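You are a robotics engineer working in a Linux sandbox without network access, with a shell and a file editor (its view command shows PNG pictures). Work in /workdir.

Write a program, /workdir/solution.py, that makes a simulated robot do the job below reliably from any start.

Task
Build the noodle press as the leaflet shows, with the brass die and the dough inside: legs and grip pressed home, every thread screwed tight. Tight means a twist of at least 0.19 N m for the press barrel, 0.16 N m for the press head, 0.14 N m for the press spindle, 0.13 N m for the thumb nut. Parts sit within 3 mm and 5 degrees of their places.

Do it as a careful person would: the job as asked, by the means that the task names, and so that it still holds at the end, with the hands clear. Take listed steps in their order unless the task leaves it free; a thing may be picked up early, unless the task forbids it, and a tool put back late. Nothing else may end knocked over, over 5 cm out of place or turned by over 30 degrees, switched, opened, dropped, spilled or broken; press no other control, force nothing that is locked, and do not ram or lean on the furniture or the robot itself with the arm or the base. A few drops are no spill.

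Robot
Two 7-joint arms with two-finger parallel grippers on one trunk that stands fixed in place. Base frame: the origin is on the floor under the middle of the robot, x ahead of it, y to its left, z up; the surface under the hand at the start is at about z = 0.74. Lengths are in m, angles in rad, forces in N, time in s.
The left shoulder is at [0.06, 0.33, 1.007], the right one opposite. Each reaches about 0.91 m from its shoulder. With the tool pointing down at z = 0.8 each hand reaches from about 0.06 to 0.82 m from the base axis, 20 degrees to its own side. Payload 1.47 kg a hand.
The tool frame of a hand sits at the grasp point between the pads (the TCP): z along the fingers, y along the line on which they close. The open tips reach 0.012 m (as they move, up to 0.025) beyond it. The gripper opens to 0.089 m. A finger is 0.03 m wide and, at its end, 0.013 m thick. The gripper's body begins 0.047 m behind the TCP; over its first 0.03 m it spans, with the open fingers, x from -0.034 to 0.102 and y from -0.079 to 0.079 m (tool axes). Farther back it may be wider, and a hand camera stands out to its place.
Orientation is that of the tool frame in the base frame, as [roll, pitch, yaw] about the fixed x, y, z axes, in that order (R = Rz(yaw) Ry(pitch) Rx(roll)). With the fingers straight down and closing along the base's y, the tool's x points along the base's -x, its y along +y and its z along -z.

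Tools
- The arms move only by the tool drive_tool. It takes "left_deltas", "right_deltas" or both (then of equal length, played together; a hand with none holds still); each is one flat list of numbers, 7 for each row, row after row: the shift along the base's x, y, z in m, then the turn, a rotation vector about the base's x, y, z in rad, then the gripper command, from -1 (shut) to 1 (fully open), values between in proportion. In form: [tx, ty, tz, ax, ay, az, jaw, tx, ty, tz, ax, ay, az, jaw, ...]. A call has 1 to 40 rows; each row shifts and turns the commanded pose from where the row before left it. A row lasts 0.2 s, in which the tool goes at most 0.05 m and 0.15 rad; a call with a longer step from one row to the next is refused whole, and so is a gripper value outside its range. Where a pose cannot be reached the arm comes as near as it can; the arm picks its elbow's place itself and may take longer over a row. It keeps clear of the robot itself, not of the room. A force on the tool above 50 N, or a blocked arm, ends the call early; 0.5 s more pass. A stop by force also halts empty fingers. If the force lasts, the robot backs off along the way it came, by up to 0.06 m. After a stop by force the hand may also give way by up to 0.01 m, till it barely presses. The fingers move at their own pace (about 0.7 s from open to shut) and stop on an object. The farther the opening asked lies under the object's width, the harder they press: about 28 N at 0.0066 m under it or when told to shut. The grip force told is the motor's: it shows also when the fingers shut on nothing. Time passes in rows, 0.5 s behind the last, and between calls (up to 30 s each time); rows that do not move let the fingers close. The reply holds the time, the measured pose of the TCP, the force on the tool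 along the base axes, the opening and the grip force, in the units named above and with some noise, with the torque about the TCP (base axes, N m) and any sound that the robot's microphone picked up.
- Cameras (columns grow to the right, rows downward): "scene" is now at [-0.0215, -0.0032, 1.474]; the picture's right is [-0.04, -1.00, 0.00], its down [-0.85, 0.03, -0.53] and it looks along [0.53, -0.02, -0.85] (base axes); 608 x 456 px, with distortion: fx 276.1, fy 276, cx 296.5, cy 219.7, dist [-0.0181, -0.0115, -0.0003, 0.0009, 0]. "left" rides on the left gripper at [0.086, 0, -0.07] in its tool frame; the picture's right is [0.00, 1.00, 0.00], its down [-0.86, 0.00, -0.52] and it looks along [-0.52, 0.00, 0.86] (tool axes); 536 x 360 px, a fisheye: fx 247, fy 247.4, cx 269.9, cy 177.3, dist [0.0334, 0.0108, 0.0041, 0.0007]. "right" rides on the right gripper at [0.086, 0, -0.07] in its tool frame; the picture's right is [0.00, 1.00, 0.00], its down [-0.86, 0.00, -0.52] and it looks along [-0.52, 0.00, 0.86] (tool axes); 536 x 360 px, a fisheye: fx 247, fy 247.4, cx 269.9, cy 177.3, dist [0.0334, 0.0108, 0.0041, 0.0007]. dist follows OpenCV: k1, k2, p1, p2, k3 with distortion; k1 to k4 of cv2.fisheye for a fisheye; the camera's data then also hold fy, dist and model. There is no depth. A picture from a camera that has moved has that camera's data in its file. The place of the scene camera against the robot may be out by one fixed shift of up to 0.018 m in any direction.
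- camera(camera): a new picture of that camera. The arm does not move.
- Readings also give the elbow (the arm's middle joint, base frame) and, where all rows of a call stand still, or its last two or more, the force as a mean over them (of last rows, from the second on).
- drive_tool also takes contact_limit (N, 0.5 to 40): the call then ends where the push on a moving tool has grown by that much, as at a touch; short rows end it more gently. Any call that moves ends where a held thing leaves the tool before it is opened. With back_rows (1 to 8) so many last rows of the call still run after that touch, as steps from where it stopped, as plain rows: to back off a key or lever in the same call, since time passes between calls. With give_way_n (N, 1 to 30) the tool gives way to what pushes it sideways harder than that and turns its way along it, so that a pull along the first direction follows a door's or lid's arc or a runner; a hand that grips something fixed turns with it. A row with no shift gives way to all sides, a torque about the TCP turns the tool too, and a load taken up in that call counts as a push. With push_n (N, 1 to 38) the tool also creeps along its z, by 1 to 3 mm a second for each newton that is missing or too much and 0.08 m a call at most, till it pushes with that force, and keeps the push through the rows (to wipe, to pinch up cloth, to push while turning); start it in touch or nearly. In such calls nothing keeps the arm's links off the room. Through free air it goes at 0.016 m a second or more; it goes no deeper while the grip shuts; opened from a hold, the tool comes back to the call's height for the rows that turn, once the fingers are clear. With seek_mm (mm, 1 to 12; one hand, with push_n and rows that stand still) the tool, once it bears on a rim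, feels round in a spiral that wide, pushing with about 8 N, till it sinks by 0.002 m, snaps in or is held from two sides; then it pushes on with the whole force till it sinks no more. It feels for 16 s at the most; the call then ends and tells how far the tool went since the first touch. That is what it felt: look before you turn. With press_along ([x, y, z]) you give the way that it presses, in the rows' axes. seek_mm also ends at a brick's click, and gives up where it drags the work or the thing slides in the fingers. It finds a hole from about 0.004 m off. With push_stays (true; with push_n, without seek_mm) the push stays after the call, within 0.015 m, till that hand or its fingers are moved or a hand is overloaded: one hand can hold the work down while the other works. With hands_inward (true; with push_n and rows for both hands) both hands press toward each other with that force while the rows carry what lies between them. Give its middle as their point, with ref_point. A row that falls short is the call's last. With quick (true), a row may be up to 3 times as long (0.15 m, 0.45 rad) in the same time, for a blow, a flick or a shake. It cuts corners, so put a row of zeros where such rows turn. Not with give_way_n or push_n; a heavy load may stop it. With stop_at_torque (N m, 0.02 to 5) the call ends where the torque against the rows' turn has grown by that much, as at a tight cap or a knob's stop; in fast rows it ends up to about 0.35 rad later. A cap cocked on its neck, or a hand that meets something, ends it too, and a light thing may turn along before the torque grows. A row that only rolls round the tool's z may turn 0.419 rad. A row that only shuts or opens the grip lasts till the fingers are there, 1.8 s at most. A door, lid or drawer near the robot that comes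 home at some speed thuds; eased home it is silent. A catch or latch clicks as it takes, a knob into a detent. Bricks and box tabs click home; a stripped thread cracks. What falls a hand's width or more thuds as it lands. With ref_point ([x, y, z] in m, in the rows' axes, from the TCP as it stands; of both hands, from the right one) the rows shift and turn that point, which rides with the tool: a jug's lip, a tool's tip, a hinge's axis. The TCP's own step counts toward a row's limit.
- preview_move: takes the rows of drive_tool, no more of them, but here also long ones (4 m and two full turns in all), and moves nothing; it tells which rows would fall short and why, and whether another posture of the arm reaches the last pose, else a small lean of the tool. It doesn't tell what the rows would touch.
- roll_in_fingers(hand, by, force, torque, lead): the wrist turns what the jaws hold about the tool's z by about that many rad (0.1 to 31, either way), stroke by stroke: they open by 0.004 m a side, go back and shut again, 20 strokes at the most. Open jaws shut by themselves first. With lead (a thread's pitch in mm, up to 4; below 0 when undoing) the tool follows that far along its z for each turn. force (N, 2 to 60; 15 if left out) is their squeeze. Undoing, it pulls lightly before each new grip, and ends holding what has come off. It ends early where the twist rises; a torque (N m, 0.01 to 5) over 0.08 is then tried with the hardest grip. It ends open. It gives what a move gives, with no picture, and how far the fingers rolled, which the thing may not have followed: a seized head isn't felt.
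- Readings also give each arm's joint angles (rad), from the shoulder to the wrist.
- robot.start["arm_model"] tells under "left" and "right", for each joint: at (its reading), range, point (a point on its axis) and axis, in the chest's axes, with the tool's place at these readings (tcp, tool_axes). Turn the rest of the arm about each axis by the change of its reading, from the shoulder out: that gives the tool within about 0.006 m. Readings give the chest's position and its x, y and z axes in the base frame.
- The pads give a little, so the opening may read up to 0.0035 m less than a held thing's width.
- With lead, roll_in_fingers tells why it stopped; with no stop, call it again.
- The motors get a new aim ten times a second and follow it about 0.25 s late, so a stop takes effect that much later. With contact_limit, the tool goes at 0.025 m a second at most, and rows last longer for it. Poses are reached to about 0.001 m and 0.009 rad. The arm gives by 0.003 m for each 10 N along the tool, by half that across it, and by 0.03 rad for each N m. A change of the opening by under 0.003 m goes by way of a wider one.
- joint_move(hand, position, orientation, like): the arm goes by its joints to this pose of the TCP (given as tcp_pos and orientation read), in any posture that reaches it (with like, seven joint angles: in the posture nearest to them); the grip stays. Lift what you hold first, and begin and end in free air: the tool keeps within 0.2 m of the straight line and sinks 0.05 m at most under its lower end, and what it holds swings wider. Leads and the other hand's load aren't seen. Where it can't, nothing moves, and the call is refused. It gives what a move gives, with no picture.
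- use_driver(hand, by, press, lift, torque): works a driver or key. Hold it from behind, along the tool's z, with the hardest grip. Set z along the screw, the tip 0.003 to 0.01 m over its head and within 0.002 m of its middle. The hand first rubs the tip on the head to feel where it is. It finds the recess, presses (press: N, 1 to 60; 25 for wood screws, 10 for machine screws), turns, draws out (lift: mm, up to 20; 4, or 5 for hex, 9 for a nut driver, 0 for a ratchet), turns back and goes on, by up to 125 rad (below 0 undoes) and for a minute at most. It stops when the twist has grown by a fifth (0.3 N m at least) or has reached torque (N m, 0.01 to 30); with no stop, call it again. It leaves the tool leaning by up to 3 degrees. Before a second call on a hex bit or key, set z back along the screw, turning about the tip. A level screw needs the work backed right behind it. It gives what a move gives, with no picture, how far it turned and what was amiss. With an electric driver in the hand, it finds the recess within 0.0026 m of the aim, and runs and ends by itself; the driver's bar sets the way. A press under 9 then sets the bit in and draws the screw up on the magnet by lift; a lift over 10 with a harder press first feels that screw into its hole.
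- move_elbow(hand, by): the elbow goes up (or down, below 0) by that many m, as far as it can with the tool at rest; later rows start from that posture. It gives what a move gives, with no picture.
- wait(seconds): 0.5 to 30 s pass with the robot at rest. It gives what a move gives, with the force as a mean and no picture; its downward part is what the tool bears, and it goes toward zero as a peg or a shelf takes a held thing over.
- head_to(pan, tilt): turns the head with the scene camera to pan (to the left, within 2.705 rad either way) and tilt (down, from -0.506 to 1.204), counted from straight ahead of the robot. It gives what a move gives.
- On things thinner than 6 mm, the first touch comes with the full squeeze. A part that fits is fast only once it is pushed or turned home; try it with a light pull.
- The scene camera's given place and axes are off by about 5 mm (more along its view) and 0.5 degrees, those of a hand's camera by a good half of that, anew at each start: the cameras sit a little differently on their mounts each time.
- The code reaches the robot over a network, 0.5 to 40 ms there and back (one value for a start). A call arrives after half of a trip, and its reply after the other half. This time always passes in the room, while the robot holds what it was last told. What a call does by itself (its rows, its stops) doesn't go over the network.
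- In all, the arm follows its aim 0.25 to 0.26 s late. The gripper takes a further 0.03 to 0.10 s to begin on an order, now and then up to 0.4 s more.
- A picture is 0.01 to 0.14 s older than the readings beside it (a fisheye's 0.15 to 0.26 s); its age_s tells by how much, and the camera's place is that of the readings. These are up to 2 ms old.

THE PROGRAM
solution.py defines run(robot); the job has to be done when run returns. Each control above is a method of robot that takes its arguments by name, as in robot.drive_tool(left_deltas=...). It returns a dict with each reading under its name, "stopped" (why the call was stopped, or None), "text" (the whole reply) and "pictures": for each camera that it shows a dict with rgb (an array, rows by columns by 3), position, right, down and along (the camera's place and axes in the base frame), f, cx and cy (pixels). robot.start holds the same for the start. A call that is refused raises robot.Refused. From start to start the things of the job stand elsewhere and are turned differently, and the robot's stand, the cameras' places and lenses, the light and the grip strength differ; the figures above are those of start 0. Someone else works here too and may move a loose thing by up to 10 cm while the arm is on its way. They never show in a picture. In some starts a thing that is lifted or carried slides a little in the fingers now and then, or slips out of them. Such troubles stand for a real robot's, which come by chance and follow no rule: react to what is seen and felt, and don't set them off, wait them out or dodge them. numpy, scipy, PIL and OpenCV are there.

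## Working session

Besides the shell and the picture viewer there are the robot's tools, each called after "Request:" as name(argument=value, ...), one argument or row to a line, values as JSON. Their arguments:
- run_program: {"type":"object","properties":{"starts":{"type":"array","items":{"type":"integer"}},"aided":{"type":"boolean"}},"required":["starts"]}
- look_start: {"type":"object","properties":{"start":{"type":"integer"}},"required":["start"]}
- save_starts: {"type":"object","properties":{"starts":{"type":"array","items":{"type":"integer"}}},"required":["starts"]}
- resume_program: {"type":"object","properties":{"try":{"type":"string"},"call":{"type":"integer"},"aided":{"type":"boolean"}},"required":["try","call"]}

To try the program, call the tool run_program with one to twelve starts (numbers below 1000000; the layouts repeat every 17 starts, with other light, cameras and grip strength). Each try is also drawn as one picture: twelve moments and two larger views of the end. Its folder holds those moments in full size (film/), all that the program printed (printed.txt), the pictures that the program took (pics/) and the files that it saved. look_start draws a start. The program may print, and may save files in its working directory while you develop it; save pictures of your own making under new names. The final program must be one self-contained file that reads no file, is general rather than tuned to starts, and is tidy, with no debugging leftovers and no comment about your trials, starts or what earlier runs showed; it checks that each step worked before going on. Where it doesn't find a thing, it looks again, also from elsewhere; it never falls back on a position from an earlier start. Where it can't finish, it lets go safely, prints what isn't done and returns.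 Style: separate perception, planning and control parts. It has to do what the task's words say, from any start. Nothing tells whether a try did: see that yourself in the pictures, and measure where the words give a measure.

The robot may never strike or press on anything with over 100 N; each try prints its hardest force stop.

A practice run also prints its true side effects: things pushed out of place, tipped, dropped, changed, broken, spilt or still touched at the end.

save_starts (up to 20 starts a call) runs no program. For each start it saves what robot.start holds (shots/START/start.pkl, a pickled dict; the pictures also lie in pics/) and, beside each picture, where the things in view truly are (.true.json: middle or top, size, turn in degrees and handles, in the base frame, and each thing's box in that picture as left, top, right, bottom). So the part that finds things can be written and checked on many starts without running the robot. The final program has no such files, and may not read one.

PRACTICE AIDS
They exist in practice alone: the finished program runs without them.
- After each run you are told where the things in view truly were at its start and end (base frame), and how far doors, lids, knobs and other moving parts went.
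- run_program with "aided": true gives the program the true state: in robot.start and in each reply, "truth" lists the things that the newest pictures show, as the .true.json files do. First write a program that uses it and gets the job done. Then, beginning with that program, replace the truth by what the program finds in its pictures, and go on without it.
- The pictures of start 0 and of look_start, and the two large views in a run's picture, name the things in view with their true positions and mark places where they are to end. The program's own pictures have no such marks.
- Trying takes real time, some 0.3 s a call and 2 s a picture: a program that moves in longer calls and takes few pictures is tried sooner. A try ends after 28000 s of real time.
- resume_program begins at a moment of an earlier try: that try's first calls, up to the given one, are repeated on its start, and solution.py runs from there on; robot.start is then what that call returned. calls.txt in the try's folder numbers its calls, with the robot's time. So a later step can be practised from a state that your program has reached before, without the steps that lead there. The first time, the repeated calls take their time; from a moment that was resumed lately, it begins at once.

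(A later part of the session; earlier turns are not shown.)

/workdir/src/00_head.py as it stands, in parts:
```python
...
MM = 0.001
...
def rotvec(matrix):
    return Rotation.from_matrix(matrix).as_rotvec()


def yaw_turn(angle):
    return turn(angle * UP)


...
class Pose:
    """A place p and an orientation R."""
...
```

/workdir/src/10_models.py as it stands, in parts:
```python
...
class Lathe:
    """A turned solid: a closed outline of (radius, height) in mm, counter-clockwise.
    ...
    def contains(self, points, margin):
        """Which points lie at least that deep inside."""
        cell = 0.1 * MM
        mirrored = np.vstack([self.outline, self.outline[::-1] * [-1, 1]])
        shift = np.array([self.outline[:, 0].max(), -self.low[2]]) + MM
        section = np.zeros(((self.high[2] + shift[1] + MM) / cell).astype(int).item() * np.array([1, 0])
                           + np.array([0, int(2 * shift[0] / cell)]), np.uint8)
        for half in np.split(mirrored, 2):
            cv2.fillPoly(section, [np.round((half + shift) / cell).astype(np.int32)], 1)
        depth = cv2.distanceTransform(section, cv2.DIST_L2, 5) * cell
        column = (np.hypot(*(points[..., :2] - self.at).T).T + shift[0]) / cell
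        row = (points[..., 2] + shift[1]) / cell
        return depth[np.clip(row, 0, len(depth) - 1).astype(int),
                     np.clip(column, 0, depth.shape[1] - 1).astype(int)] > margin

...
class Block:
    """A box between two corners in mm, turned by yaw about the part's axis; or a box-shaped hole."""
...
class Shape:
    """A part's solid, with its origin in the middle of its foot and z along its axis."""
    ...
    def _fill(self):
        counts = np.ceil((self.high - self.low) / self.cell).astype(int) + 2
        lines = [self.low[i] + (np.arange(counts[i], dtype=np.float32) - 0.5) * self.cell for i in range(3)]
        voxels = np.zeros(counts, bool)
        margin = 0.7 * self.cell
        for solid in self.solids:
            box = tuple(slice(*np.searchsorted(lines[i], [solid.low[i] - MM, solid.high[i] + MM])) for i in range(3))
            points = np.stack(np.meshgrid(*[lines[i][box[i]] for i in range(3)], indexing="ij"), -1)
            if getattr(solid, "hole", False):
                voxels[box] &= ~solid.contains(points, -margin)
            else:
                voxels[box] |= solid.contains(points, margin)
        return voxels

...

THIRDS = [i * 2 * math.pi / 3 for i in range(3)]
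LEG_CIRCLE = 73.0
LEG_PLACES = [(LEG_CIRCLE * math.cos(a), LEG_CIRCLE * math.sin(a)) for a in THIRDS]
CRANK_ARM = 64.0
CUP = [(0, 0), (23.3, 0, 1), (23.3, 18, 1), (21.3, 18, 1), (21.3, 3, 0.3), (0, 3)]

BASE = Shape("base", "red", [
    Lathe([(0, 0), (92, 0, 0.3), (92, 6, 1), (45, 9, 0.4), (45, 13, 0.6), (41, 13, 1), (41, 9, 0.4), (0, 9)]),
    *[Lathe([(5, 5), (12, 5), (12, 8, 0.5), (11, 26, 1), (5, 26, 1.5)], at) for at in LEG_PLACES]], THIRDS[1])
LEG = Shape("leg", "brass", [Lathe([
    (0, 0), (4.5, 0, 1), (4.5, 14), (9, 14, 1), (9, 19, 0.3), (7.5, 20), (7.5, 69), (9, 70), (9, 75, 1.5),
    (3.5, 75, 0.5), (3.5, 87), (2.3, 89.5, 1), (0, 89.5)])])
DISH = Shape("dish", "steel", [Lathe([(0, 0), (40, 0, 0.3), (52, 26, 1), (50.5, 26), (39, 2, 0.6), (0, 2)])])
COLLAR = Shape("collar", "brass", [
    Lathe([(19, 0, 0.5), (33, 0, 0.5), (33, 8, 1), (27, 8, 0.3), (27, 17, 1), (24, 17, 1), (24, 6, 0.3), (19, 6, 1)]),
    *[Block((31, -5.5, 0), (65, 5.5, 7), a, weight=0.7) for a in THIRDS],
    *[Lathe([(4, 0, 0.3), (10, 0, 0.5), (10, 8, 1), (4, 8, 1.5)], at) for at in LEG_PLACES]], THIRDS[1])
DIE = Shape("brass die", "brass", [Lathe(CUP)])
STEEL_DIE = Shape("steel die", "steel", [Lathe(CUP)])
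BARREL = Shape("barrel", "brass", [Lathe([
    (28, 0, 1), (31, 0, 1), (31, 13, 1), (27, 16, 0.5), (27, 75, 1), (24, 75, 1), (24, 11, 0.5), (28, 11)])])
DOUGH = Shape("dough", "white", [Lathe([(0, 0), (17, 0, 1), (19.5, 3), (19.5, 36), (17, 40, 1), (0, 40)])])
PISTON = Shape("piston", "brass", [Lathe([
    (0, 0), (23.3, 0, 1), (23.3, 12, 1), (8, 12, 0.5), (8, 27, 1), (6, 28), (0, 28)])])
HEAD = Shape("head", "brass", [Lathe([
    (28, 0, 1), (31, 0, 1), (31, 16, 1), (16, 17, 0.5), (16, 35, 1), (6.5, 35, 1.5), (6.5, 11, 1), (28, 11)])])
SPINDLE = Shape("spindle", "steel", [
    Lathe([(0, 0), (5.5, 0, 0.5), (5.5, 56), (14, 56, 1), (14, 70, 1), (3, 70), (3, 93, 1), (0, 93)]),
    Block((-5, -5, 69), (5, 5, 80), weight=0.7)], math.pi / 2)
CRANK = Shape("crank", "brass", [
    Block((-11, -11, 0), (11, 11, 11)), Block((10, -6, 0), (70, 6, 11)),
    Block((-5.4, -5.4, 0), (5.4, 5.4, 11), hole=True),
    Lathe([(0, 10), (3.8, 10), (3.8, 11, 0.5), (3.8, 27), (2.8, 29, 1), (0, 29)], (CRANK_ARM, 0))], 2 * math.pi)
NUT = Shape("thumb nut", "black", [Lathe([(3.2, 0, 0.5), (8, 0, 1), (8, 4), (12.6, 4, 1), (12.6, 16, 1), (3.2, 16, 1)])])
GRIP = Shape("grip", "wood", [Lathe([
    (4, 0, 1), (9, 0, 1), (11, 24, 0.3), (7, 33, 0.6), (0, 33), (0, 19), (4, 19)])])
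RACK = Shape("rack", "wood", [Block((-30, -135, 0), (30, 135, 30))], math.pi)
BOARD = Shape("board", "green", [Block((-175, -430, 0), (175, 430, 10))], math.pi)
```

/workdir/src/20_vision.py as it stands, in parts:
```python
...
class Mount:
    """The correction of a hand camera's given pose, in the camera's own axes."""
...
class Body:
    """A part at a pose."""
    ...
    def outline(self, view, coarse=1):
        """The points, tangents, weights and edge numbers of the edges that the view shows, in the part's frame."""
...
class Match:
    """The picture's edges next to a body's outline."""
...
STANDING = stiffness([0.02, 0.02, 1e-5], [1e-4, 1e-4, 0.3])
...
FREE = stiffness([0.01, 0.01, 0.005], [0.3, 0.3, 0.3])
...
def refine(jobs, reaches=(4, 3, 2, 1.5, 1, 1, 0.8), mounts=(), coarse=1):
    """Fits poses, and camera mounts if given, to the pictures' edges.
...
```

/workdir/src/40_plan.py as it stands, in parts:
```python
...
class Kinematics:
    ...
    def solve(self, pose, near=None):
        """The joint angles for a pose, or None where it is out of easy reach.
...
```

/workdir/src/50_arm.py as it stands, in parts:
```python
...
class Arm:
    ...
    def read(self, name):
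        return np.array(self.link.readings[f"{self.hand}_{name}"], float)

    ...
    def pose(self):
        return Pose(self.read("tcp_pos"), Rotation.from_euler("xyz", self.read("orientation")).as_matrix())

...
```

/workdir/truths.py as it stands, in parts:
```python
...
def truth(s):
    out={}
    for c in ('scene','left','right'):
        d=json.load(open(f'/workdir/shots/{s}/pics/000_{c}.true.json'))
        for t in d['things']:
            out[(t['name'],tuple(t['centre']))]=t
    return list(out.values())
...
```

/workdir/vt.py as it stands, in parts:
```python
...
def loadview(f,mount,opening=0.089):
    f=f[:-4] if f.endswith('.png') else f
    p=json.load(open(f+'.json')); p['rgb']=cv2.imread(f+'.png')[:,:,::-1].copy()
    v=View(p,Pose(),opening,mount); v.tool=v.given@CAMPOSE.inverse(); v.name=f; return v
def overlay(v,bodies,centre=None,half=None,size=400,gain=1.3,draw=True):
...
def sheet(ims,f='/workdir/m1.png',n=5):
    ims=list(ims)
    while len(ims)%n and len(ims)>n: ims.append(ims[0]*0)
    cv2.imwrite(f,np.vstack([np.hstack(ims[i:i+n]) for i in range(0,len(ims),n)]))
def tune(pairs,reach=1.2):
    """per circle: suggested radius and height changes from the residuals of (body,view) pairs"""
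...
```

View /workdir/start0/pics/000_scene.png

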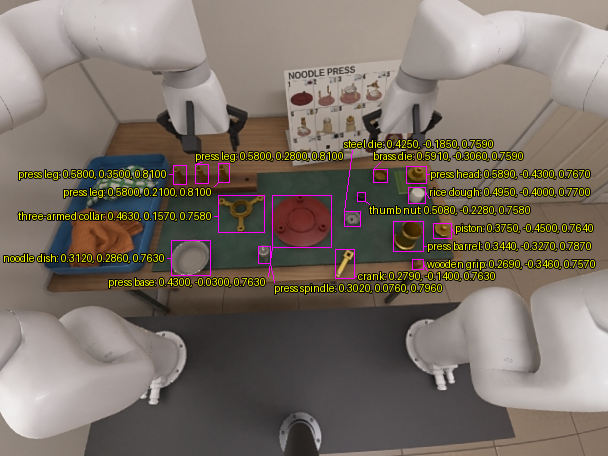

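```bash
cd /workdir && cat > t2.py <<'EOF'
from vt import *
NAMES={'press base':BASE,'noodle dish':DISH,'three-armed collar':COLLAR,'brass die':DIE,'rice dough':DOUGH,'piston':PISTON,'crank':CRANK,'press leg':LEG,'press barrel':BARREL,'press head':HEAD,'press spindle':SPINDLE,'thumb nut':NUT,'wooden grip':GRIP,'steel die':STEEL_DIE}
def true_body(t):
    sh=NAMES[t['name']]; yaw=math.radians(t['yaw']); c=np.array(t['centre'])
    if sh in (BASE,COLLAR): yaw+=math.pi/2
    R=yaw_turn(yaw); mid=(sh.low+sh.high)/2
    p=c-R@mid; p[2]=t['foot_top_z'][0] if sh is not LEG else p[2]
    return Body(sh,Pose(p,R))
def load(run):
    d=pickle.load(open(f'runs/{run}/idx.pkl','rb')); m=Mount()
    V=[loadview(f,m) for f in sorted(glob.glob(f'runs/{run}/pics/*{d["hand"]}.png'))[1:]]
    assert len(V)==len(d['idx'])
    jobs=[]
    for name in dict.fromkeys(d['idx']):
        t=[t for t in d['truth'] if t['name'] in NAMES and NAMES[t['name']].name==name][-1]
        b=true_body(t); b.truth=t; b.p0=b.pose.p.copy()
        jobs.append((b,[v for v,n in zip(V,d['idx']) if n==name],STANDING if t['tilt']<1 else FREE))
    return m,jobs
if __name__=='__main__':
  pairs={}; ims=[]
  for run in ['010_start16','010_start12','010_start5','010_start1']:
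    m,jobs=load(run)
    jobs=[j for j in jobs if not(j[0].shape is GRIP and '16' in run)]
    refine(jobs,reaches=(5,5,4,3,3,2,2,1.5,1.5,1,1,1),mounts=[m])
    print(run,m.fix.p*1e3,rotvec(m.fix.R)*1e3)
    for b,V,_ in jobs:
        print('  ',b.shape.name,(b.pose.p-b.p0)*1e3,round(math.degrees(b.pose.yaw),1),round(b.support,2),b.truth['yaw'],b.truth['tilt'],b.truth['size'],b.truth['foot_top_z'])
        pairs.setdefault(b.shape.name,[]).extend((b,v) for v in V)
  for k,p in pairs.items():
    if len(sys.argv)>1 and k not in sys.argv[1:]: continue
    print(k); tune(p)
  pickle.dump({k:[(b.pose.p,b.pose.R,v.name,v.mount.fix.p,v.mount.fix.R) for b,v in p] for k,p in pairs.items()},open('fits.pkl','wb'))
EOF
python3 t2.py
```

```text
010_start16 [ 0.5098  0.0736 -0.5553] [12.4838  5.2027 -3.3373]
   base [ 0.1002 -0.3135  0.0653] -0.0 0.41 -90.0 0 [0.184, 0.184, 0.026] [0.75, 0.776]
   brass die [-0.2227 -0.3295  0.0289] 33.0 0.69 33.0 0 [0.047, 0.047, 0.018] [0.75, 0.768]
   piston [ 0.1681 -0.6801 -0.0504] -86.0 0.45 -86.0 0 [0.047, 0.047, 0.028] [0.75, 0.778]
   head [-0.3396 -0.4387 -0.0256] -82.0 0.49 -82.0 0 [0.062, 0.062, 0.035] [0.75, 0.785]
   thumb nut [-0.353  -0.3616 -0.0133] -28.0 0.55 -28.0 0 [0.026, 0.026, 0.016] [0.75, 0.766]
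010_start12 [-0.3548  0.5262  1.5038] [14.3827  5.7989 -4.7784]
   base [-0.5408 -0.2534  0.0513] 0.7 0.46 -90.0 0 [0.184, 0.184, 0.026] [0.75, 0.776]
   barrel [-0.5031  0.4532 -0.0915] -123.0 0.56 -123.0 0 [0.062, 0.062, 0.075] [0.75, 0.825]
   crank [-1.0895 -0.6227 -0.0154] -98.3 0.57 -99.0 0 [0.081, 0.022, 0.029] [0.75, 0.779]
   dough [-0.4571  0.6552 -0.0114] 116.0 0.38 116.0 0 [0.039, 0.039, 0.04] [0.75, 0.79]
   grip [-0.6733  0.3537  0.0059] -145.0 0.64 -145.0 0 [0.022, 0.022, 0.033] [0.75, 0.783]
   brass die [-0.6892 -0.1631  0.039 ] 124.0 0.68 124.0 0 [0.047, 0.047, 0.018] [0.75, 0.768]
010_start5 [0.9687 0.4255 4.7605] [ 7.5647  2.0257 -3.2219]
   base [0.8306 0.3363 0.0708] -0.1 0.46 -90.0 0 [0.184, 0.184, 0.026] [0.75, 0.776]
   collar [ 0.5101  0.0962 -0.0277] -0.3 0.48 -90.0 0 [0.147, 0.13, 0.017] [0.75, 0.767]
   dish [ 0.6537  0.7558 -0.0402] -90.0 0.59 -90.0 0 [0.106, 0.103, 0.026] [0.75, 0.776]
   spindle [0.2812 0.0997 0.0597] 15.9 0.55 26.0 0 [0.028, 0.028, 0.093] [0.75, 0.843]
   leg [ 0.4631  0.204  -0.0422] -90.0 0.61 -90.0 0 [0.018, 0.018, 0.089] [0.766, 0.855]
010_start1 [2.4756 3.0585 2.5101] [10.4865 -4.2039  1.0841]
   base [ 0.561  -0.0781  0.054 ] -0.2 0.46 -90.0 0 [0.184, 0.184, 0.026] [0.75, 0.776]
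   collar [ 0.0355 -0.4171 -0.0129] 5.8 0.44 -84.0 0 [0.147, 0.13, 0.017] [0.75, 0.767]
   dish [ 0.6756  0.2013 -0.0361] -117.0 0.54 -117.0 0 [0.106, 0.103, 0.026] [0.75, 0.776]
   spindle [-0.0901 -0.1685  0.0418] -154.9 0.52 -150.0 0 [0.028, 0.028, 0.093] [0.74, 0.833]
   leg [ 0.0823 -0.1339 -0.0375] -90.0 0.57 -90.0 0 [0.018, 0.018, 0.089] [0.766, 0.855]
base
   L(92.0,0.0)          n=1217 dr=-0.18 dz=-0.09 agree=0.43
   L(92.0,6.0)          n=4755 dr=+0.20 dz=+0.87 agree=0.50
   L(45.0,9.0)          n= 691 dr=+0.28 dz=-0.16 agree=0.55
   L(45.0,13.0)         n=2516 dr=+0.18 dz=-0.56 agree=0.37
   L(41.0,13.0)         n=2318 dr=+0.55 dz=+0.21 agree=0.35
   L(41.0,9.0)          n=1283 dr=+0.28 dz=-0.12 agree=0.71
   L(12.0,8.0)          n= 942 dr=-0.09 dz=-0.05 agree=0.53
   L(11.0,26.0)         n=1847 dr=-0.19 dz=-0.19 agree=0.40
   L(5.0,26.0)          n=1008 dr=+0.16 dz=-0.08 agree=0.51
   F r=92 z~0           n=  33 dr=-0.14 dz=+0.00 agree=0.68
   F r=45 z~10          n=  43 dr=+0.32 dz=+0.00 agree=0.49
   F r=12 z~10          n= 392 dr=-0.29 dz=+0.00 agree=0.45
   F r=12 z~20          n= 142 dr=-0.33 dz=+0.00 agree=0.42
   F r=11 z~20          n= 318 dr=-0.24 dz=+0.00 agree=0.47
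brass die
   L(23.3,0.0)          n= 658 dr=-0.20 dz=+0.52 agree=0.42
   L(23.3,18.0)         n=1568 dr=-0.14 dz=-0.09 agree=0.75
   L(21.3,18.0)         n=1428 dr=+0.25 dz=+0.04 agree=0.77
   L(21.3,3.0)          n= 458 dr=-0.01 dz=-0.08 agree=0.60
   F r=23 z~20          n=  34 dr=-0.31 dz=+0.00 agree=0.68
   F r=23 z~0           n=  42 dr=-0.43 dz=+0.00 agree=0.46
   F r=23 z~10          n=  71 dr=-0.42 dz=+0.00 agree=0.54
piston
   L(23.3,0.0)          n= 321 dr=-0.41 dz=+0.25 agree=0.30
   L(23.3,12.0)         n= 724 dr=-0.21 dz=-0.82 agree=0.42
   L(8.0,12.0)          n= 115 dr=-0.30 dz=-0.55 agree=0.54
   L(8.0,27.0)          n= 214 dr=-0.05 dz=-0.22 agree=0.55
   F r=23 z~10          n=  33 dr=-0.24 dz=+0.00 agree=0.77
   F r=8 z~10           n=  23 dr=-0.21 dz=+0.00 agree=0.74
   F r=8 z~20           n=  81 dr=-0.23 dz=+0.00 agree=0.67
   F r=8 z~30           n=  13 dr=-0.18 dz=+0.00 agree=0.58
   F r=23 z~0           n=  15 dr=-0.36 dz=+0.00 agree=0.36
head
   L(31.0,0.0)          n= 403 dr=-0.14 dz=-0.18 agree=0.69
   L(31.0,16.0)         n= 875 dr=-0.61 dz=-0.72 agree=0.32
   L(16.0,17.0)         n= 205 dr=+0.21 dz=-0.10 agree=0.43
   L(16.0,35.0)         n= 539 dr=-0.15 dz=+0.17 agree=0.63
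   L(6.5,35.0)          n= 217 dr=+0.08 dz=-0.25 agree=0.43
   F r=31 z~0           n=  19 dr=-0.47 dz=+0.00 agree=0.31
   F r=31 z~10          n=  37 dr=-0.43 dz=+0.00 agree=0.38
   F r=31 z~20          n=  10 dr=-0.66 dz=+0.00 agree=0.22
   F r=16 z~20          n=  45 dr=+0.02 dz=+0.00 agree=0.57
   F r=16 z~30          n=  55 dr=+0.10 dz=+0.00 agree=0.55
thumb nut
   L(12.6,4.0)          n= 188 dr=-0.03 dz=-0.73 agree=0.51
   L(12.6,16.0)         n= 420 dr=+0.46 dz=-0.03 agree=0.45
   L(3.2,16.0)          n= 105 dr=-0.02 dz=+0.18 agree=0.78
   F r=13 z~20          n=  11 dr=+0.10 dz=+0.00 agree=0.58
   F r=13 z~10          n=  43 dr=+0.07 dz=+0.00 agree=0.79
   F r=13 z~0           n=   7 dr=+0.02 dz=+0.00 agree=0.86
   L(8.0,0.0)           n=  61 dr=+0.58 dz=+0.05 agree=0.50
   F r=8 z~0            n=   4 dr=+0.14 dz=+0.00 agree=0.64
barrel
   L(28.0,0.0)          n=  81 dr=+0.01 dz=+0.17 agree=0.75
   L(31.0,0.0)          n= 387 dr=-0.13 dz=-0.13 agree=0.83
   L(31.0,13.0)         n= 571 dr=+0.18 dz=-0.78 agree=0.58
   L(27.0,16.0)         n= 265 dr=+0.41 dz=-0.03 agree=0.43
   L(27.0,75.0)         n= 781 dr=-0.14 dz=-0.25 agree=0.48
   L(24.0,75.0)         n= 671 dr=+0.34 dz=+0.13 agree=0.52
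   L(24.0,11.0)         n=  87 dr=+0.11 dz=-0.88 agree=0.33
   F r=31 z~10          n=  19 dr=-0.00 dz=+0.00 agree=0.83
   F r=27 z~70          n=  37 dr=-0.35 dz=+0.00 agree=0.49
   F r=27 z~20          n=  31 dr=-0.05 dz=+0.00 agree=0.72
   F r=27 z~30          n=  35 dr=-0.29 dz=+0.00 agree=0.64
   F r=27 z~40          n=  34 dr=-0.36 dz=+0.00 agree=0.51
   F r=27 z~50          n=  27 dr=-0.61 dz=+0.00 agree=0.29
   F r=27 z~60          n=  30 dr=-0.76 dz=+0.00 agree=0.10
crank
   L(3.8,11.0)          n=  35 dr=+0.25 dz=-0.09 agree=0.34
   L(2.8,29.0)          n=  91 dr=-0.23 dz=-0.23 agree=0.34
   F r=4 z~30           n=  14 dr=-0.36 dz=+0.00 agree=0.22
   F r=4 z~10           n=  37 dr=+0.03 dz=+0.00 agree=0.32
   F r=4 z~20           n=  81 dr=-0.10 dz=+0.00 agree=0.23
dough
   L(17.0,40.0)         n= 574 dr=+0.29 dz=-0.33 agree=0.32
   F r=20 z~0           n=   7 dr=-0.18 dz=+0.00 agree=0.49
   F r=20 z~10          n=  54 dr=-0.00 dz=+0.00 agree=0.68
   F r=20 z~20          n=  47 dr=-0.05 dz=+0.00 agree=0.69
   F r=20 z~30          n=  38 dr=-0.11 dz=+0.00 agree=0.66
   F r=20 z~40          n=  10 dr=-0.27 dz=+0.00 agree=0.54
   F r=18 z~40          n=  11 dr=-0.30 dz=+0.00 agree=0.58
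   L(17.0,0.0)          n=  99 dr=-0.01 dz=+0.43 agree=0.37
   F r=18 z~0           n=   8 dr=-0.25 dz=+0.00 agree=0.56
   F r=19 z~40          n=   5 dr=-0.27 dz=+0.00 agree=0.58
grip
   L(9.0,0.0)           n= 130 dr=-0.04 dz=+0.05 agree=0.85
   L(11.0,24.0)         n= 212 dr=+0.23 dz=+0.02 agree=0.40
   L(7.0,33.0)          n= 231 dr=-0.02 dz=+0.03 agree=0.52
   F r=9 z~0            n=  43 dr=-0.14 dz=+0.00 agree=0.73
   F r=10 z~10          n=  69 dr=-0.02 dz=+0.00 agree=0.80
   F r=10 z~20          n=  18 dr=-0.10 dz=+0.00 agree=0.72
   F r=11 z~20          n=  49 dr=-0.08 dz=+0.00 agree=0.66
   F r=10 z~30          n=  14 dr=+0.54 dz=+0.00 agree=0.32
   F r=9 z~30           n=  18 dr=+0.42 dz=+0.00 agree=0.44
   F r=7 z~30           n=  12 dr=+0.05 dz=+0.00 agree=0.64
   F r=8 z~30           n=   8 dr=+0.11 dz=+0.00 agree=0.75
collar
   L(19.0,0.0)          n= 254 dr=+0.48 dz=-0.18 agree=0.70
   L(33.0,0.0)          n= 374 dr=+0.14 dz=-0.22 agree=0.49
   L(33.0,8.0)          n= 822 dr=+0.59 dz=+0.04 agree=0.32
   L(27.0,8.0)          n= 345 dr=-0.04 dz=+0.17 agree=0.60
   L(27.0,17.0)         n= 966 dr=-0.24 dz=-0.13 agree=0.50
   L(24.0,17.0)         n= 854 dr=+0.35 dz=-0.03 agree=0.55
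   L(24.0,6.0)          n= 373 dr=+0.56 dz=-0.22 agree=0.36
   L(19.0,6.0)          n= 434 dr=+0.28 dz=+0.54 agree=0.42
   L(4.0,0.0)           n=  73 dr=+0.11 dz=+0.04 agree=0.33
   L(10.0,0.0)          n= 336 dr=-0.15 dz=-0.61 agree=0.31
   L(10.0,8.0)          n=1003 dr=+0.04 dz=-0.22 agree=0.36
   L(4.0,8.0)           n= 471 dr=-0.12 dz=-0.14 agree=0.39
   F r=33 z~0           n=  15 dr=+0.20 dz=+0.00 agree=0.55
   F r=33 z~10          n=  21 dr=+0.42 dz=+0.00 agree=0.44
   F r=27 z~20          n=  19 dr=-0.16 dz=+0.00 agree=0.57
   F r=10 z~10          n=  62 dr=-0.04 dz=+0.00 agree=0.35
   F r=10 z~0           n=  42 dr=-0.20 dz=+0.00 agree=0.53
   F r=27 z~10          n=  35 dr=-0.17 dz=+0.00 agree=0.59
dish
   L(52.0,26.0)         n=2444 dr=+0.03 dz=-0.20 agree=0.69
   L(39.0,2.0)          n=1310 dr=+0.09 dz=+0.03 agree=0.27
   L(40.0,0.0)          n= 316 dr=+0.01 dz=+0.38 agree=0.30
   F r=40 z~0           n=  14 dr=-0.25 dz=+0.00 agree=0.44
   F r=41 z~0           n=  14 dr=-0.24 dz=+0.00 agree=0.49
   F r=42 z~0           n=  14 dr=-0.15 dz=+0.00 agree=0.46
   F r=43 z~10          n=  14 dr=-0.11 dz=+0.00 agree=0.45
   F r=44 z~10          n=  14 dr=-0.23 dz=+0.00 agree=0.37
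   F r=45 z~10          n=  12 dr=-0.33 dz=+0.00 agree=0.28
   F r=46 z~10          n=  28 dr=-0.12 dz=+0.00 agree=0.54
   F r=47 z~20          n=  12 dr=-0.03 dz=+0.00 agree=0.58
   F r=49 z~20          n=  11 dr=+0.17 dz=+0.00 agree=0.38
   F r=50 z~20          n=   9 dr=-0.09 dz=+0.00 agree=0.38
   F r=51 z~20          n=   9 dr=+0.01 dz=+0.00 agree=0.51
   F r=52 z~30          n=  10 dr=+0.14 dz=+0.00 agree=0.48
   F r=48 z~20          n=  10 dr=+0.08 dz=+0.00 agree=0.44
spindle
   L(5.5,0.0)           n= 162 dr=+0.13 dz=+0.78 agree=0.46
   L(14.0,56.0)         n= 348 dr=-0.06 dz=+0.28 agree=0.55
   L(14.0,70.0)         n= 683 dr=+0.01 dz=+0.37 agree=0.54
   L(3.0,93.0)          n= 161 dr=-0.31 dz=-0.30 agree=0.26
   F r=6 z~0            n=  75 dr=+0.11 dz=+0.00 agree=0.61
   F r=6 z~10           n= 154 dr=+0.14 dz=+0.00 agree=0.63
   F r=6 z~20           n= 181 dr=+0.15 dz=+0.00 agree=0.58
   F r=6 z~30           n= 136 dr=+0.19 dz=+0.00 agree=0.62
   F r=3 z~80           n=  92 dr=-0.15 dz=+0.00 agree=0.63
   F r=3 z~90           n= 136 dr=-0.21 dz=+0.00 agree=0.65
   F r=14 z~70          n=  46 dr=-0.05 dz=+0.00 agree=0.71
   F r=14 z~60          n=  65 dr=+0.11 dz=+0.00 agree=0.77
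   F r=6 z~40           n=  84 dr=+0.18 dz=+0.00 agree=0.66
   F r=6 z~50           n=  49 dr=+0.09 dz=+0.00 agree=0.66
leg
   L(4.5,0.0)           n= 109 dr=+0.22 dz=+0.21 agree=0.29
   L(9.0,14.0)          n= 181 dr=+0.50 dz=+0.79 agree=0.64
   L(9.0,19.0)          n= 344 dr=+0.39 dz=-0.14 agree=0.33
   L(9.0,75.0)          n= 447 dr=+0.12 dz=-0.36 agree=0.52
   L(3.5,75.0)          n= 107 dr=+0.15 dz=-0.30 agree=0.36
   L(2.3,89.5)          n= 168 dr=-0.12 dz=-0.21 agree=0.58
   F r=9 z~20           n=  33 dr=-0.02 dz=+0.00 agree=0.78
   F r=8 z~20           n=  61 dr=+0.37 dz=+0.00 agree=0.47
   F r=8 z~30           n= 135 dr=+0.19 dz=+0.00 agree=0.71
   F r=8 z~40           n= 110 dr=+0.14 dz=+0.00 agree=0.74
   F r=8 z~50           n= 131 dr=+0.08 dz=+0.00 agree=0.78
   F r=8 z~60           n= 113 dr=+0.09 dz=+0.00 agree=0.76
   F r=4 z~80           n= 168 dr=+0.22 dz=+0.00 agree=0.69
   F r=4 z~90           n=  28 dr=-0.06 dz=+0.00 agree=0.74
   F r=9 z~70           n=  38 dr=+0.07 dz=+0.00 agree=0.80
   F r=5 z~0            n=  45 dr=+0.01 dz=+0.00 agree=0.14
   F r=5 z~10           n=  28 dr=+0.08 dz=+0.00 agree=0.26
   F r=8 z~70           n=  30 dr=+0.41 dz=+0.00 agree=0.56
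```

```bash
cd /workdir && cat > t3.py <<'EOF'
from vt import *
F=pickle.load(open('fits.pkl','rb'))
SH={s.name:s for s in (BASE,LEG,DISH,COLLAR,DIE,BARREL,DOUGH,PISTON,HEAD,SPINDLE,CRANK,NUT,GRIP)}
ims=[]
draw=sys.argv[1]=='1'
for a in sys.argv[2:]:
    name,ks=a.split(':')
    for k in map(int,ks.split(',')):
        p,R,f,mp,mR=F[name][k]; m=Mount(); m.fix=Pose(mp,mR)
        ims.append(overlay(loadview(f,m),[Body(SH[name],Pose(p,R))],size=400,draw=draw))
sheet(ims,n=4)
EOF
python3 t3.py 1 crank:0,2,4,5 spindle:0,3,5,6 barrel:0,3,5,6
```

```text
(no output)
```

View /workdir/m1.png

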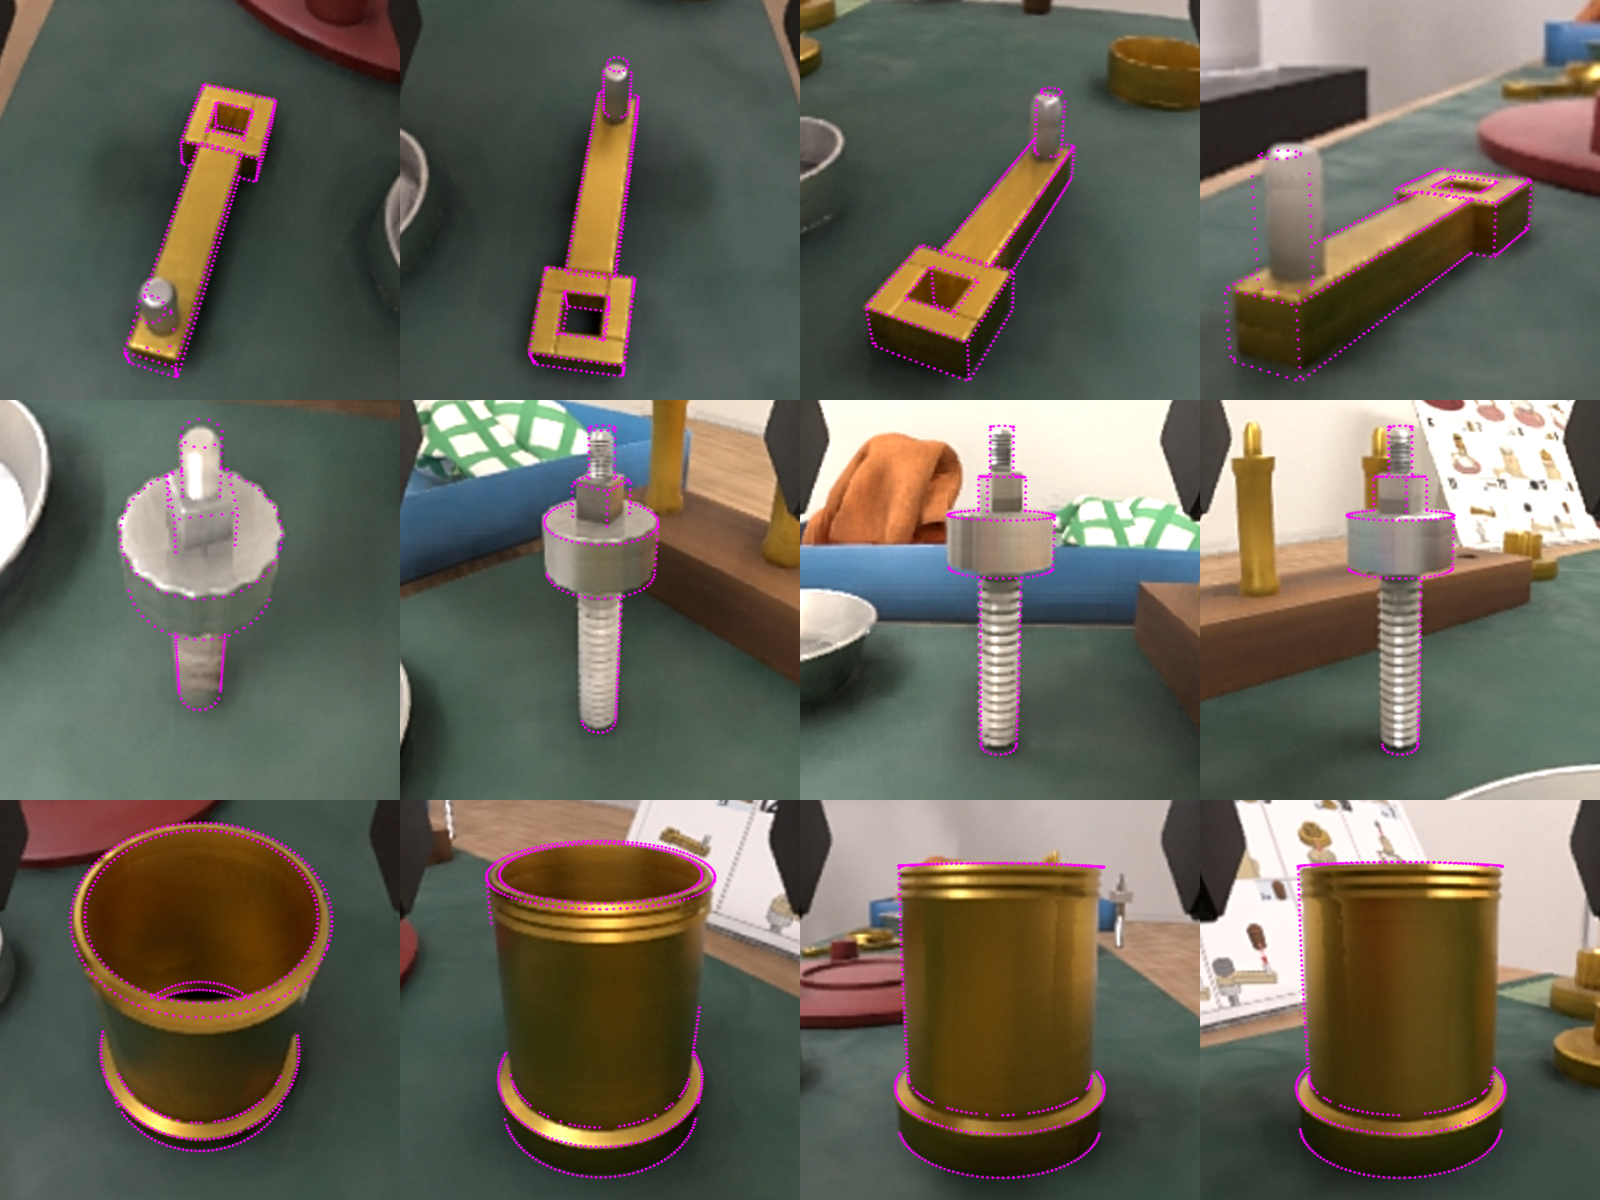

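```bash
cd /workdir && python3 - <<'EOF'
import re
s=open('src/10_models.py').read()
s=s.replace("""        section = np.zeros(((self.high[2] + shift[1] + MM) / cell).astype(int).item() * np.array([1, 0])
                           + np.array([0, int(2 * shift[0] / cell)]), np.uint8)
""","""        section = np.zeros((int((self.high[2] + shift[1] + MM) / cell), int(2 * shift[0] / cell)), np.uint8)
""")
s=s.replace("margin = 0.7 * self.cell","margin = 0.95 * self.cell")
open('src/10_models.py','w').write(s)
EOF
cat > t4.py <<'EOF'
from vt import *
F=pickle.load(open('fits.pkl','rb'))
def groups(name):
    g={}
    for p,R,f,mp,mR in F[name]:
        m=Mount(); m.fix=Pose(mp,mR); g.setdefault(f.split('/')[1],(Pose(p,R),[]))[1].append(loadview(f,m))
    return list(g.values())
def fit(name,make,par,yawscan=False):
    G=groups(name); keys=list(par); x=np.array([par[k] for k in keys],float); x0=x.copy()
    poses=[p for p,_ in G]
    for it in range(7):
        sh=make(**dict(zip(keys,x)))
        A=np.eye(len(x))*0.3; b=(x0-x)*0.3; sup=[]
        for gi,(_,V) in enumerate(G):
            body=Body(sh,poses[gi])
            if yawscan and it==0:
                best=[]
                for y in np.arange(0,1.57,0.1):
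                    c=Body(sh,Pose(poses[gi].p,yaw_turn(y))); refine([(c,V,STANDING)],reaches=(1.5,1,1)); best.append((c.support,y,c))
                body=max(best,key=lambda t:t[0])[2]; print([round(t[0],2) for t in best])
            refine([(body,V,STANDING)],reaches=(1.5,1,1)); poses[gi]=body.pose; sup.append(body.support)
            # numeric change of each outline point: nearest sample of the changed shape on the same edge
            alts=[]
            for k in range(len(x)):
                y=x.copy(); y[k]+=0.05; s2=make(**dict(zip(keys,y))); s2._voxels=sh._voxels; s2.low,s2.cell=sh.low,sh.cell; s2.spacing=sh.spacing; alts.append(Body(s2,body.pose))
            for v in V:
                o=body.outline(v)
                if len(o[0])<4: continue
                m=Match(v,body,o,2 if it<3 else 1.2); J=np.zeros((len(o[0]),len(x))); sl=m.slopes@body.pose.R
                for k,al in enumerate(alts):
                    al.visible=lambda view,local: np.ones(len(local),bool)
                    o2=al.outline(v)
                    from scipy.spatial import cKDTree
                    d,i=cKDTree(o2[0]).query(o[0]); dv=o2[0][i]-o[0]; dv-=o[1]*(dv*o[1]).sum(1,keepdims=True)
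                    dv[np.linalg.norm(dv,axis=1)>0.00012]=0
                    J[:,k]=(sl*dv).sum(1)/0.05
                w=m.trust*m.weights
                A+=J.T@(J*w[:,None]); b+=J.T@(w*m.offsets)
        x+=np.clip(1.3*np.linalg.solve(A,b),-1,1)
    print(name,{k:round(v,2) for k,v in zip(keys,x)},np.round(sup,2),[round(math.degrees(p.yaw),1) for p in poses])
if 'crank' in sys.argv: fit('crank',lambda hw,hh,aw,ah,end,ho,pin,pr,pt,pz: Shape('crank','brass',[Block((-hw,-hw,0),(hw,hw,hh)),Block((10,-aw,0),(end,aw,ah)),Block((-ho,-ho,0),(ho,ho,hh),hole=True),
    Lathe([(0,9),(pr,9),(pr,ah,0.5),(pr,pz),(pt,29,1),(0,29)],(pin,0))],2*math.pi),dict(hw=11,hh=11,aw=6,ah=11,end=70,ho=5.4,pin=63,pr=3.8,pt=2.6,pz=26))
if 'spindle' in sys.argv: fit('spindle',lambda tr,z0,z1,kr,sq,sz,st: Shape('spindle','steel',[Lathe([(0,0),(tr-1,0,0.5),(tr,1),(tr,z0),(kr,z0,1),(kr,z1,1),(st,z1),(st,92),(st-0.8,93,1),(0,93)]),Block((-sq,-sq,z1),(sq,sq,sz))],math.pi/2),dict(tr=5.6,z0=56,z1=70,kr=14,sq=4.7,sz=80,st=2.8),True)
def legs(R): return [(R*math.cos(a),R*math.sin(a)) for a in THIRDS]
if 'base' in sys.argv: fit('base',lambda R,r,z,r1,r2,zr,zf,b0,b1,bh,ho: Shape('base','red',[Lathe([(0,0),(r,0,0.3),(r,z,1),(r1,zf,0.4),(r1,zr,0.6),(r2,zr,1),(r2,zf,0.4),(0,zf)]),*[Lathe([(ho,5),(b0,5),(b0,8,0.5),(b1,bh,1),(ho,bh,1.5)],at) for at in legs(R)]],THIRDS[1]),dict(R=73,r=92,z=7,r1=45.2,r2=41.4,zr=12.7,zf=9,b0=11.8,b1=10.8,bh=25.8,ho=5.1))
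if 'collar' in sys.argv: fit('collar',lambda R,bo,fr,fz,nr,ni,sz,aw,ah,er,eh,ez: Shape('collar','brass',[Lathe([(bo,0,0.5),(fr,0,0.5),(fr,fz,1),(nr,fz,0.3),(nr,17,1),(ni,17,1),(ni,sz,0.3),(bo,sz,1)]),*[Block((31,-aw,0),(65,aw,ah),a,weight=0.7) for a in THIRDS],*[Lathe([(eh,0,0.3),(er,0,0.5),(er,ez,1),(eh,ez,1.5)],at) for at in legs(R)]],THIRDS[1]),dict(R=73,bo=19.4,fr=33.4,fz=8,nr=26.8,ni=24.4,sz=6.3,aw=5.5,ah=7,er=10,eh=4,ez=8))
EOF
(python3 t4.py crank spindle > o1.txt &  python3 t4.py base collar > o2.txt; wait); cat o1.txt o2.txt | sed 's/np.float64//g'
```

```text
crank {'hw': (10.8), 'hh': (10.75), 'aw': (5.63), 'ah': (10.65), 'end': (68.4), 'ho': (4.89), 'pin': (60.74), 'pr': (3.92), 'pt': (3.18), 'pz': (26.09)} [0.7] [-98.3]
[(0.57), (0.58), (0.59), (0.59), (0.58), (0.58), (0.57), (0.56), (0.55), (0.55), (0.56), (0.57), (0.57), (0.57), (0.57), (0.57)]
[(0.52), (0.53), (0.52), (0.53), (0.53), (0.53), (0.52), (0.53), (0.53), (0.53), (0.53), (0.53), (0.52), (0.52), (0.53), (0.52)]
spindle {'tr': (5.71), 'z0': (56.48), 'z1': (70.68), 'kr': (14.01), 'sq': (4.23), 'sz': (80.94), 'st': (2.77)} [0.72 0.64] [25.6, 29.1]
base {'R': (71.42), 'r': (91.84), 'z': (7.62), 'r1': (45.82), 'r2': (42.93), 'zr': (12.49), 'zf': (8.17), 'b0': (11.45), 'b1': (10.59), 'bh': (24.97), 'ho': (5.64)} [0.66 0.66 0.65 0.65] [-0.0, 0.8, -0.1, -0.1]
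collar {'R': (70.9), 'bo': (19.34), 'fr': (33.85), 'fz': (7.87), 'nr': (25.77), 'ni': (24.76), 'sz': (7.6), 'aw': (5.78), 'ah': (7.23), 'er': (10.95), 'eh': (4.77), 'ez': (7.97)} [0.7  0.65] [-0.2, 6.0]
```

```bash
cd /workdir && python3 - <<'EOF'
s=open('src/10_models.py').read()
i=s.index('THIRDS = ')
s=s[:i]+'''THIRDS = [i * 2 * math.pi / 3 for i in range(3)]
LEG_CIRCLE = 71.5
LEG_PLACES = [(LEG_CIRCLE * math.cos(a), LEG_CIRCLE * math.sin(a)) for a in THIRDS]
CRANK_ARM = 61.0
CUP = [(0, 0), (23.1, 0, 1), (23.1, 18, 1), (21.6, 18, 1), (21.6, 3, 0.3), (0, 3)]

BASE = Shape("base", "red", [
    Lathe([(0, 0), (92, 0, 0.3), (92, 7.6, 1), (45.6, 8.1, 0.4), (45.6, 12.4, 0.6), (42.8, 12.4, 1), (42.8, 8.1, 0.4),
           (0, 8.1)]),
    *[Lathe([(5.5, 5), (11.4, 5), (11.4, 8, 0.5), (10.7, 25.2, 1), (5.5, 25.2, 1.5)], at) for at in LEG_PLACES]],
    THIRDS[1])
LEG = Shape("leg", "brass", [Lathe([
    (0, 0), (4.6, 0, 1), (4.6, 14.5), (9.1, 14.5, 1), (9.1, 19, 0.3), (7.6, 20), (7.6, 69), (9.1, 70), (9.1, 74.6, 1.5),
    (3.7, 74.6, 0.5), (3.7, 86), (2.2, 89.2, 1), (0, 89.2)])])
DISH = Shape("dish", "steel", [Lathe([(0, 0), (39.8, 0, 0.3), (52, 25.8, 1), (50.5, 25.8), (39, 2, 0.6), (0, 2)])])
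COLLAR = Shape("collar", "brass", [
    Lathe([(19.4, 0, 0.5), (33.8, 0, 0.5), (33.8, 8, 1), (26.8, 8, 0.3), (26.6, 17, 1), (24.5, 17, 1), (24.5, 7.5, 0.3),
           (19.4, 7.5, 1)]),
    *[Block((31, -5.8, 0), (63, 5.8, 7.3), a, weight=0.7) for a in THIRDS],
    *[Lathe([(4.6, 0, 0.3), (11, 0, 0.5), (11, 8, 1), (4.6, 8, 1.5)], at) for at in LEG_PLACES]], THIRDS[1])
DIE = Shape("brass die", "brass", [Lathe(CUP)])
STEEL_DIE = Shape("steel die", "steel", [Lathe(CUP)])
BARREL = Shape("barrel", "brass", [Lathe([
    (28, 0, 1), (31, 0, 1), (31, 12, 1), (27.4, 16, 0.5), (26.4, 65), (26.8, 66), (26.8, 74.8, 1), (24.4, 74.8, 1),
    (24.4, 10, 0.5), (28, 10)])])
DOUGH = Shape("dough", "white", [Lathe([(0, 0), (17, 0.4, 1), (19.4, 3), (19.4, 36), (17.3, 39.6, 1), (0, 40)])])
PISTON = Shape("piston", "brass", [Lathe([
    (0, 0), (23, 0, 1), (23, 11, 1), (7.8, 11.2, 0.5), (7.8, 26.8, 1), (6, 28), (0, 28)])])
HEAD = Shape("head", "brass", [Lathe([
    (28, 0, 1), (30.7, 0, 1), (30.3, 15, 1), (16.1, 17, 0.5), (15.9, 35.2, 1), (6.6, 35.2, 1.5), (6.6, 11, 1), (28, 11)])])
SPINDLE = Shape("spindle", "steel", [
    Lathe([(0, 0), (4.7, 0, 0.5), (5.7, 1), (5.7, 56.5), (14, 56.5, 1), (14, 70.7, 1), (2.8, 70.7), (2.8, 92), (2, 93, 1),
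           (0, 93)]),
    Block((-4.3, -4.3, 70.7), (4.3, 4.3, 81))], math.pi / 2)
CRANK = Shape("crank", "brass", [
    Block((-10.9, -10.9, 0), (10.9, 10.9, 10.8)), Block((10, -5.7, 0), (68.5, 5.7, 10.7)),
    Block((-4.9, -4.9, 0), (4.9, 4.9, 10.8), hole=True),
    Lathe([(0, 9), (3.9, 9), (3.9, 10.7, 0.5), (3.9, 26), (3, 29, 1), (0, 29)], (CRANK_ARM, 0))], 2 * math.pi)
NUT = Shape("thumb nut", "black", [Lathe([
    (3.2, 0, 0.5), (8.4, 0, 1), (8.4, 3.3), (12.7, 3.3, 1), (12.9, 16, 1), (3.2, 16, 1)])])
GRIP = Shape("grip", "wood", [Lathe([
    (4, 0, 1), (8.9, 0, 1), (11.1, 24, 0.3), (9.8, 29), (7, 33, 0.6), (0, 33), (0, 19), (4, 19)])])
RACK = Shape("rack", "wood", [Block((-30, -135, 0), (30, 135, 30))], math.pi)
BOARD = Shape("board", "green", [Block((-175, -430, 0), (175, 430, 10))], math.pi)

'''
open('src/10_models.py','w').write(s)
EOF
python3 t2.py none | cut -c1-75
sed -i 's/R=73,r=92,z=7,r1=45.2,r2=41.4,zr=12.7,zf=9,b0=11.8,b1=10.8,bh=25.8,ho=5.1/R=71.5,r=92,z=7.6,r1=45.6,r2=42.8,zr=12.4,zf=8.1,b0=11.4,b1=10.7,bh=25.2,ho=5.5/; s/R=73,bo=19.4,fr=33.4,fz=8,nr=26.8,ni=24.4,sz=6.3,aw=5.5,ah=7,er=10,eh=4,ez=8/R=71.5,bo=19.4,fr=33.8,fz=8,nr=26.8,ni=24.4,sz=7.5,aw=5.8,ah=7.3,er=11,eh=4.6,ez=8/; s/end=70,ho=5.4,pin=63/end=68.5,ho=4.9,pin=61/;s/sq=4.7,sz=80/sq=4.3,sz=81/' t4.py
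(python3 t4.py crank spindle > o1.txt &  python3 t4.py base collar > o2.txt; wait); cat o1.txt o2.txt | sed 's/np.float64//g'
```

```text
010_start16 [ 0.6901 -0.6276 -0.1762] [ 7.8363  3.9613 -2.7916]
   base [-0.2936 -0.2976  0.0787] -0.1 0.69 -90.0 0 [0.184, 0.184, 0.026] [
   brass die [-0.1629 -0.3509 -0.0029] 33.0 0.74 33.0 0 [0.047, 0.047, 0.01
   piston [ 0.0715 -0.5363 -0.0007] -86.0 0.61 -86.0 0 [0.047, 0.047, 0.028
   head [-0.1688 -0.4572 -0.0557] -82.0 0.64 -82.0 0 [0.062, 0.062, 0.035] 
   thumb nut [-0.3087 -0.431  -0.0075] -28.0 0.67 -28.0 0 [0.026, 0.026, 0.
010_start12 [ 0.0787 -0.5775  1.5098] [ 7.1078  2.9024 -0.8161]
   base [-0.9203 -0.2332  0.0632] 0.5 0.7 -90.0 0 [0.184, 0.184, 0.026] [0.
   barrel [-0.5471  0.4934 -0.0421] -123.0 0.64 -123.0 0 [0.062, 0.062, 0.0
   crank [-0.8931  0.0774 -0.0151] -98.5 0.72 -99.0 0 [0.081, 0.022, 0.029]
   dough [-0.3207  0.1216 -0.0092] 116.0 0.5 116.0 0 [0.039, 0.039, 0.04] [
   grip [-0.6974  0.3993 -0.0046] -145.0 0.68 -145.0 0 [0.022, 0.022, 0.033
   brass die [-0.6331 -0.1691 -0.0003] 124.0 0.73 124.0 0 [0.047, 0.047, 0.
010_start5 [ 0.897  -0.0592  4.3337] [ 3.5372  2.3651 -3.3981]
   base [0.5047 0.1099 0.1089] -0.1 0.64 -90.0 0 [0.184, 0.184, 0.026] [0.7
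   collar [ 0.1878  0.2181 -0.011 ] -0.2 0.74 -90.0 0 [0.147, 0.13, 0.017] 
   dish [0.7001 0.7758 0.0199] -90.0 0.59 -90.0 0 [0.106, 0.103, 0.026] [0.
   spindle [0.3069 0.1539 0.0179] 25.8 0.7 26.0 0 [0.028, 0.028, 0.093] [0.
   leg [ 0.4295  0.1985 -0.035 ] -90.0 0.67 -90.0 0 [0.018, 0.018, 0.089] [
010_start1 [2.3677 2.5447 2.0122] [ 6.3388 -3.695   0.8172]
   base [ 0.3472 -0.1131  0.1022] -0.0 0.65 -90.0 0 [0.184, 0.184, 0.026] [
   collar [-0.1796 -0.2583 -0.0041] 6.0 0.69 -84.0 0 [0.147, 0.13, 0.017] [
   dish [0.8003 0.1589 0.0022] -117.0 0.55 -117.0 0 [0.106, 0.103, 0.026] [
   spindle [-0.002   0.0206  0.0072] -150.4 0.64 -150.0 0 [0.028, 0.028, 0.
   leg [ 0.0697 -0.1373 -0.0344] -90.0 0.63 -90.0 0 [0.018, 0.018, 0.089] [
crank {'hw': (10.83), 'hh': (10.64), 'aw': (5.66), 'ah': (10.53), 'end': (68.6), 'ho': (4.9), 'pin': (60.92), 'pr': (3.92), 'pt': (3.23), 'pz': (26.16)} [0.73] [-98.5]
[(0.58), (0.59), (0.6), (0.63), (0.64), (0.64), (0.62), (0.6), (0.57), (0.57), (0.57), (0.58), (0.58), (0.59), (0.59), (0.58)]
[(0.51), (0.53), (0.54), (0.56), (0.57), (0.58), (0.57), (0.56), (0.54), (0.52), (0.52), (0.52), (0.52), (0.52), (0.52), (0.51)]
spindle {'tr': (5.72), 'z0': (56.6), 'z1': (70.8), 'kr': (14.08), 'sq': (4.26), 'sz': (81.14), 'st': (2.79)} [0.72 0.65] [25.8, 29.2]
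base {'R': (71.5), 'r': (91.91), 'z': (7.72), 'r1': (45.99), 'r2': (42.96), 'zr': (12.72), 'zf': (8.35), 'b0': (11.42), 'b1': (10.61), 'bh': (25.04), 'ho': (5.66)} [0.72 0.73 0.69 0.7 ] [-0.1, 0.5, -0.1, -0.0]
collar {'R': (71.22), 'bo': (19.41), 'fr': (33.98), 'fz': (7.82), 'nr': (25.96), 'ni': (24.88), 'sz': (7.75), 'aw': (5.8), 'ah': (7.28), 'er': (10.99), 'eh': (4.79), 'ez': (7.92)} [0.73 0.68] [-0.2, 6.0]
```

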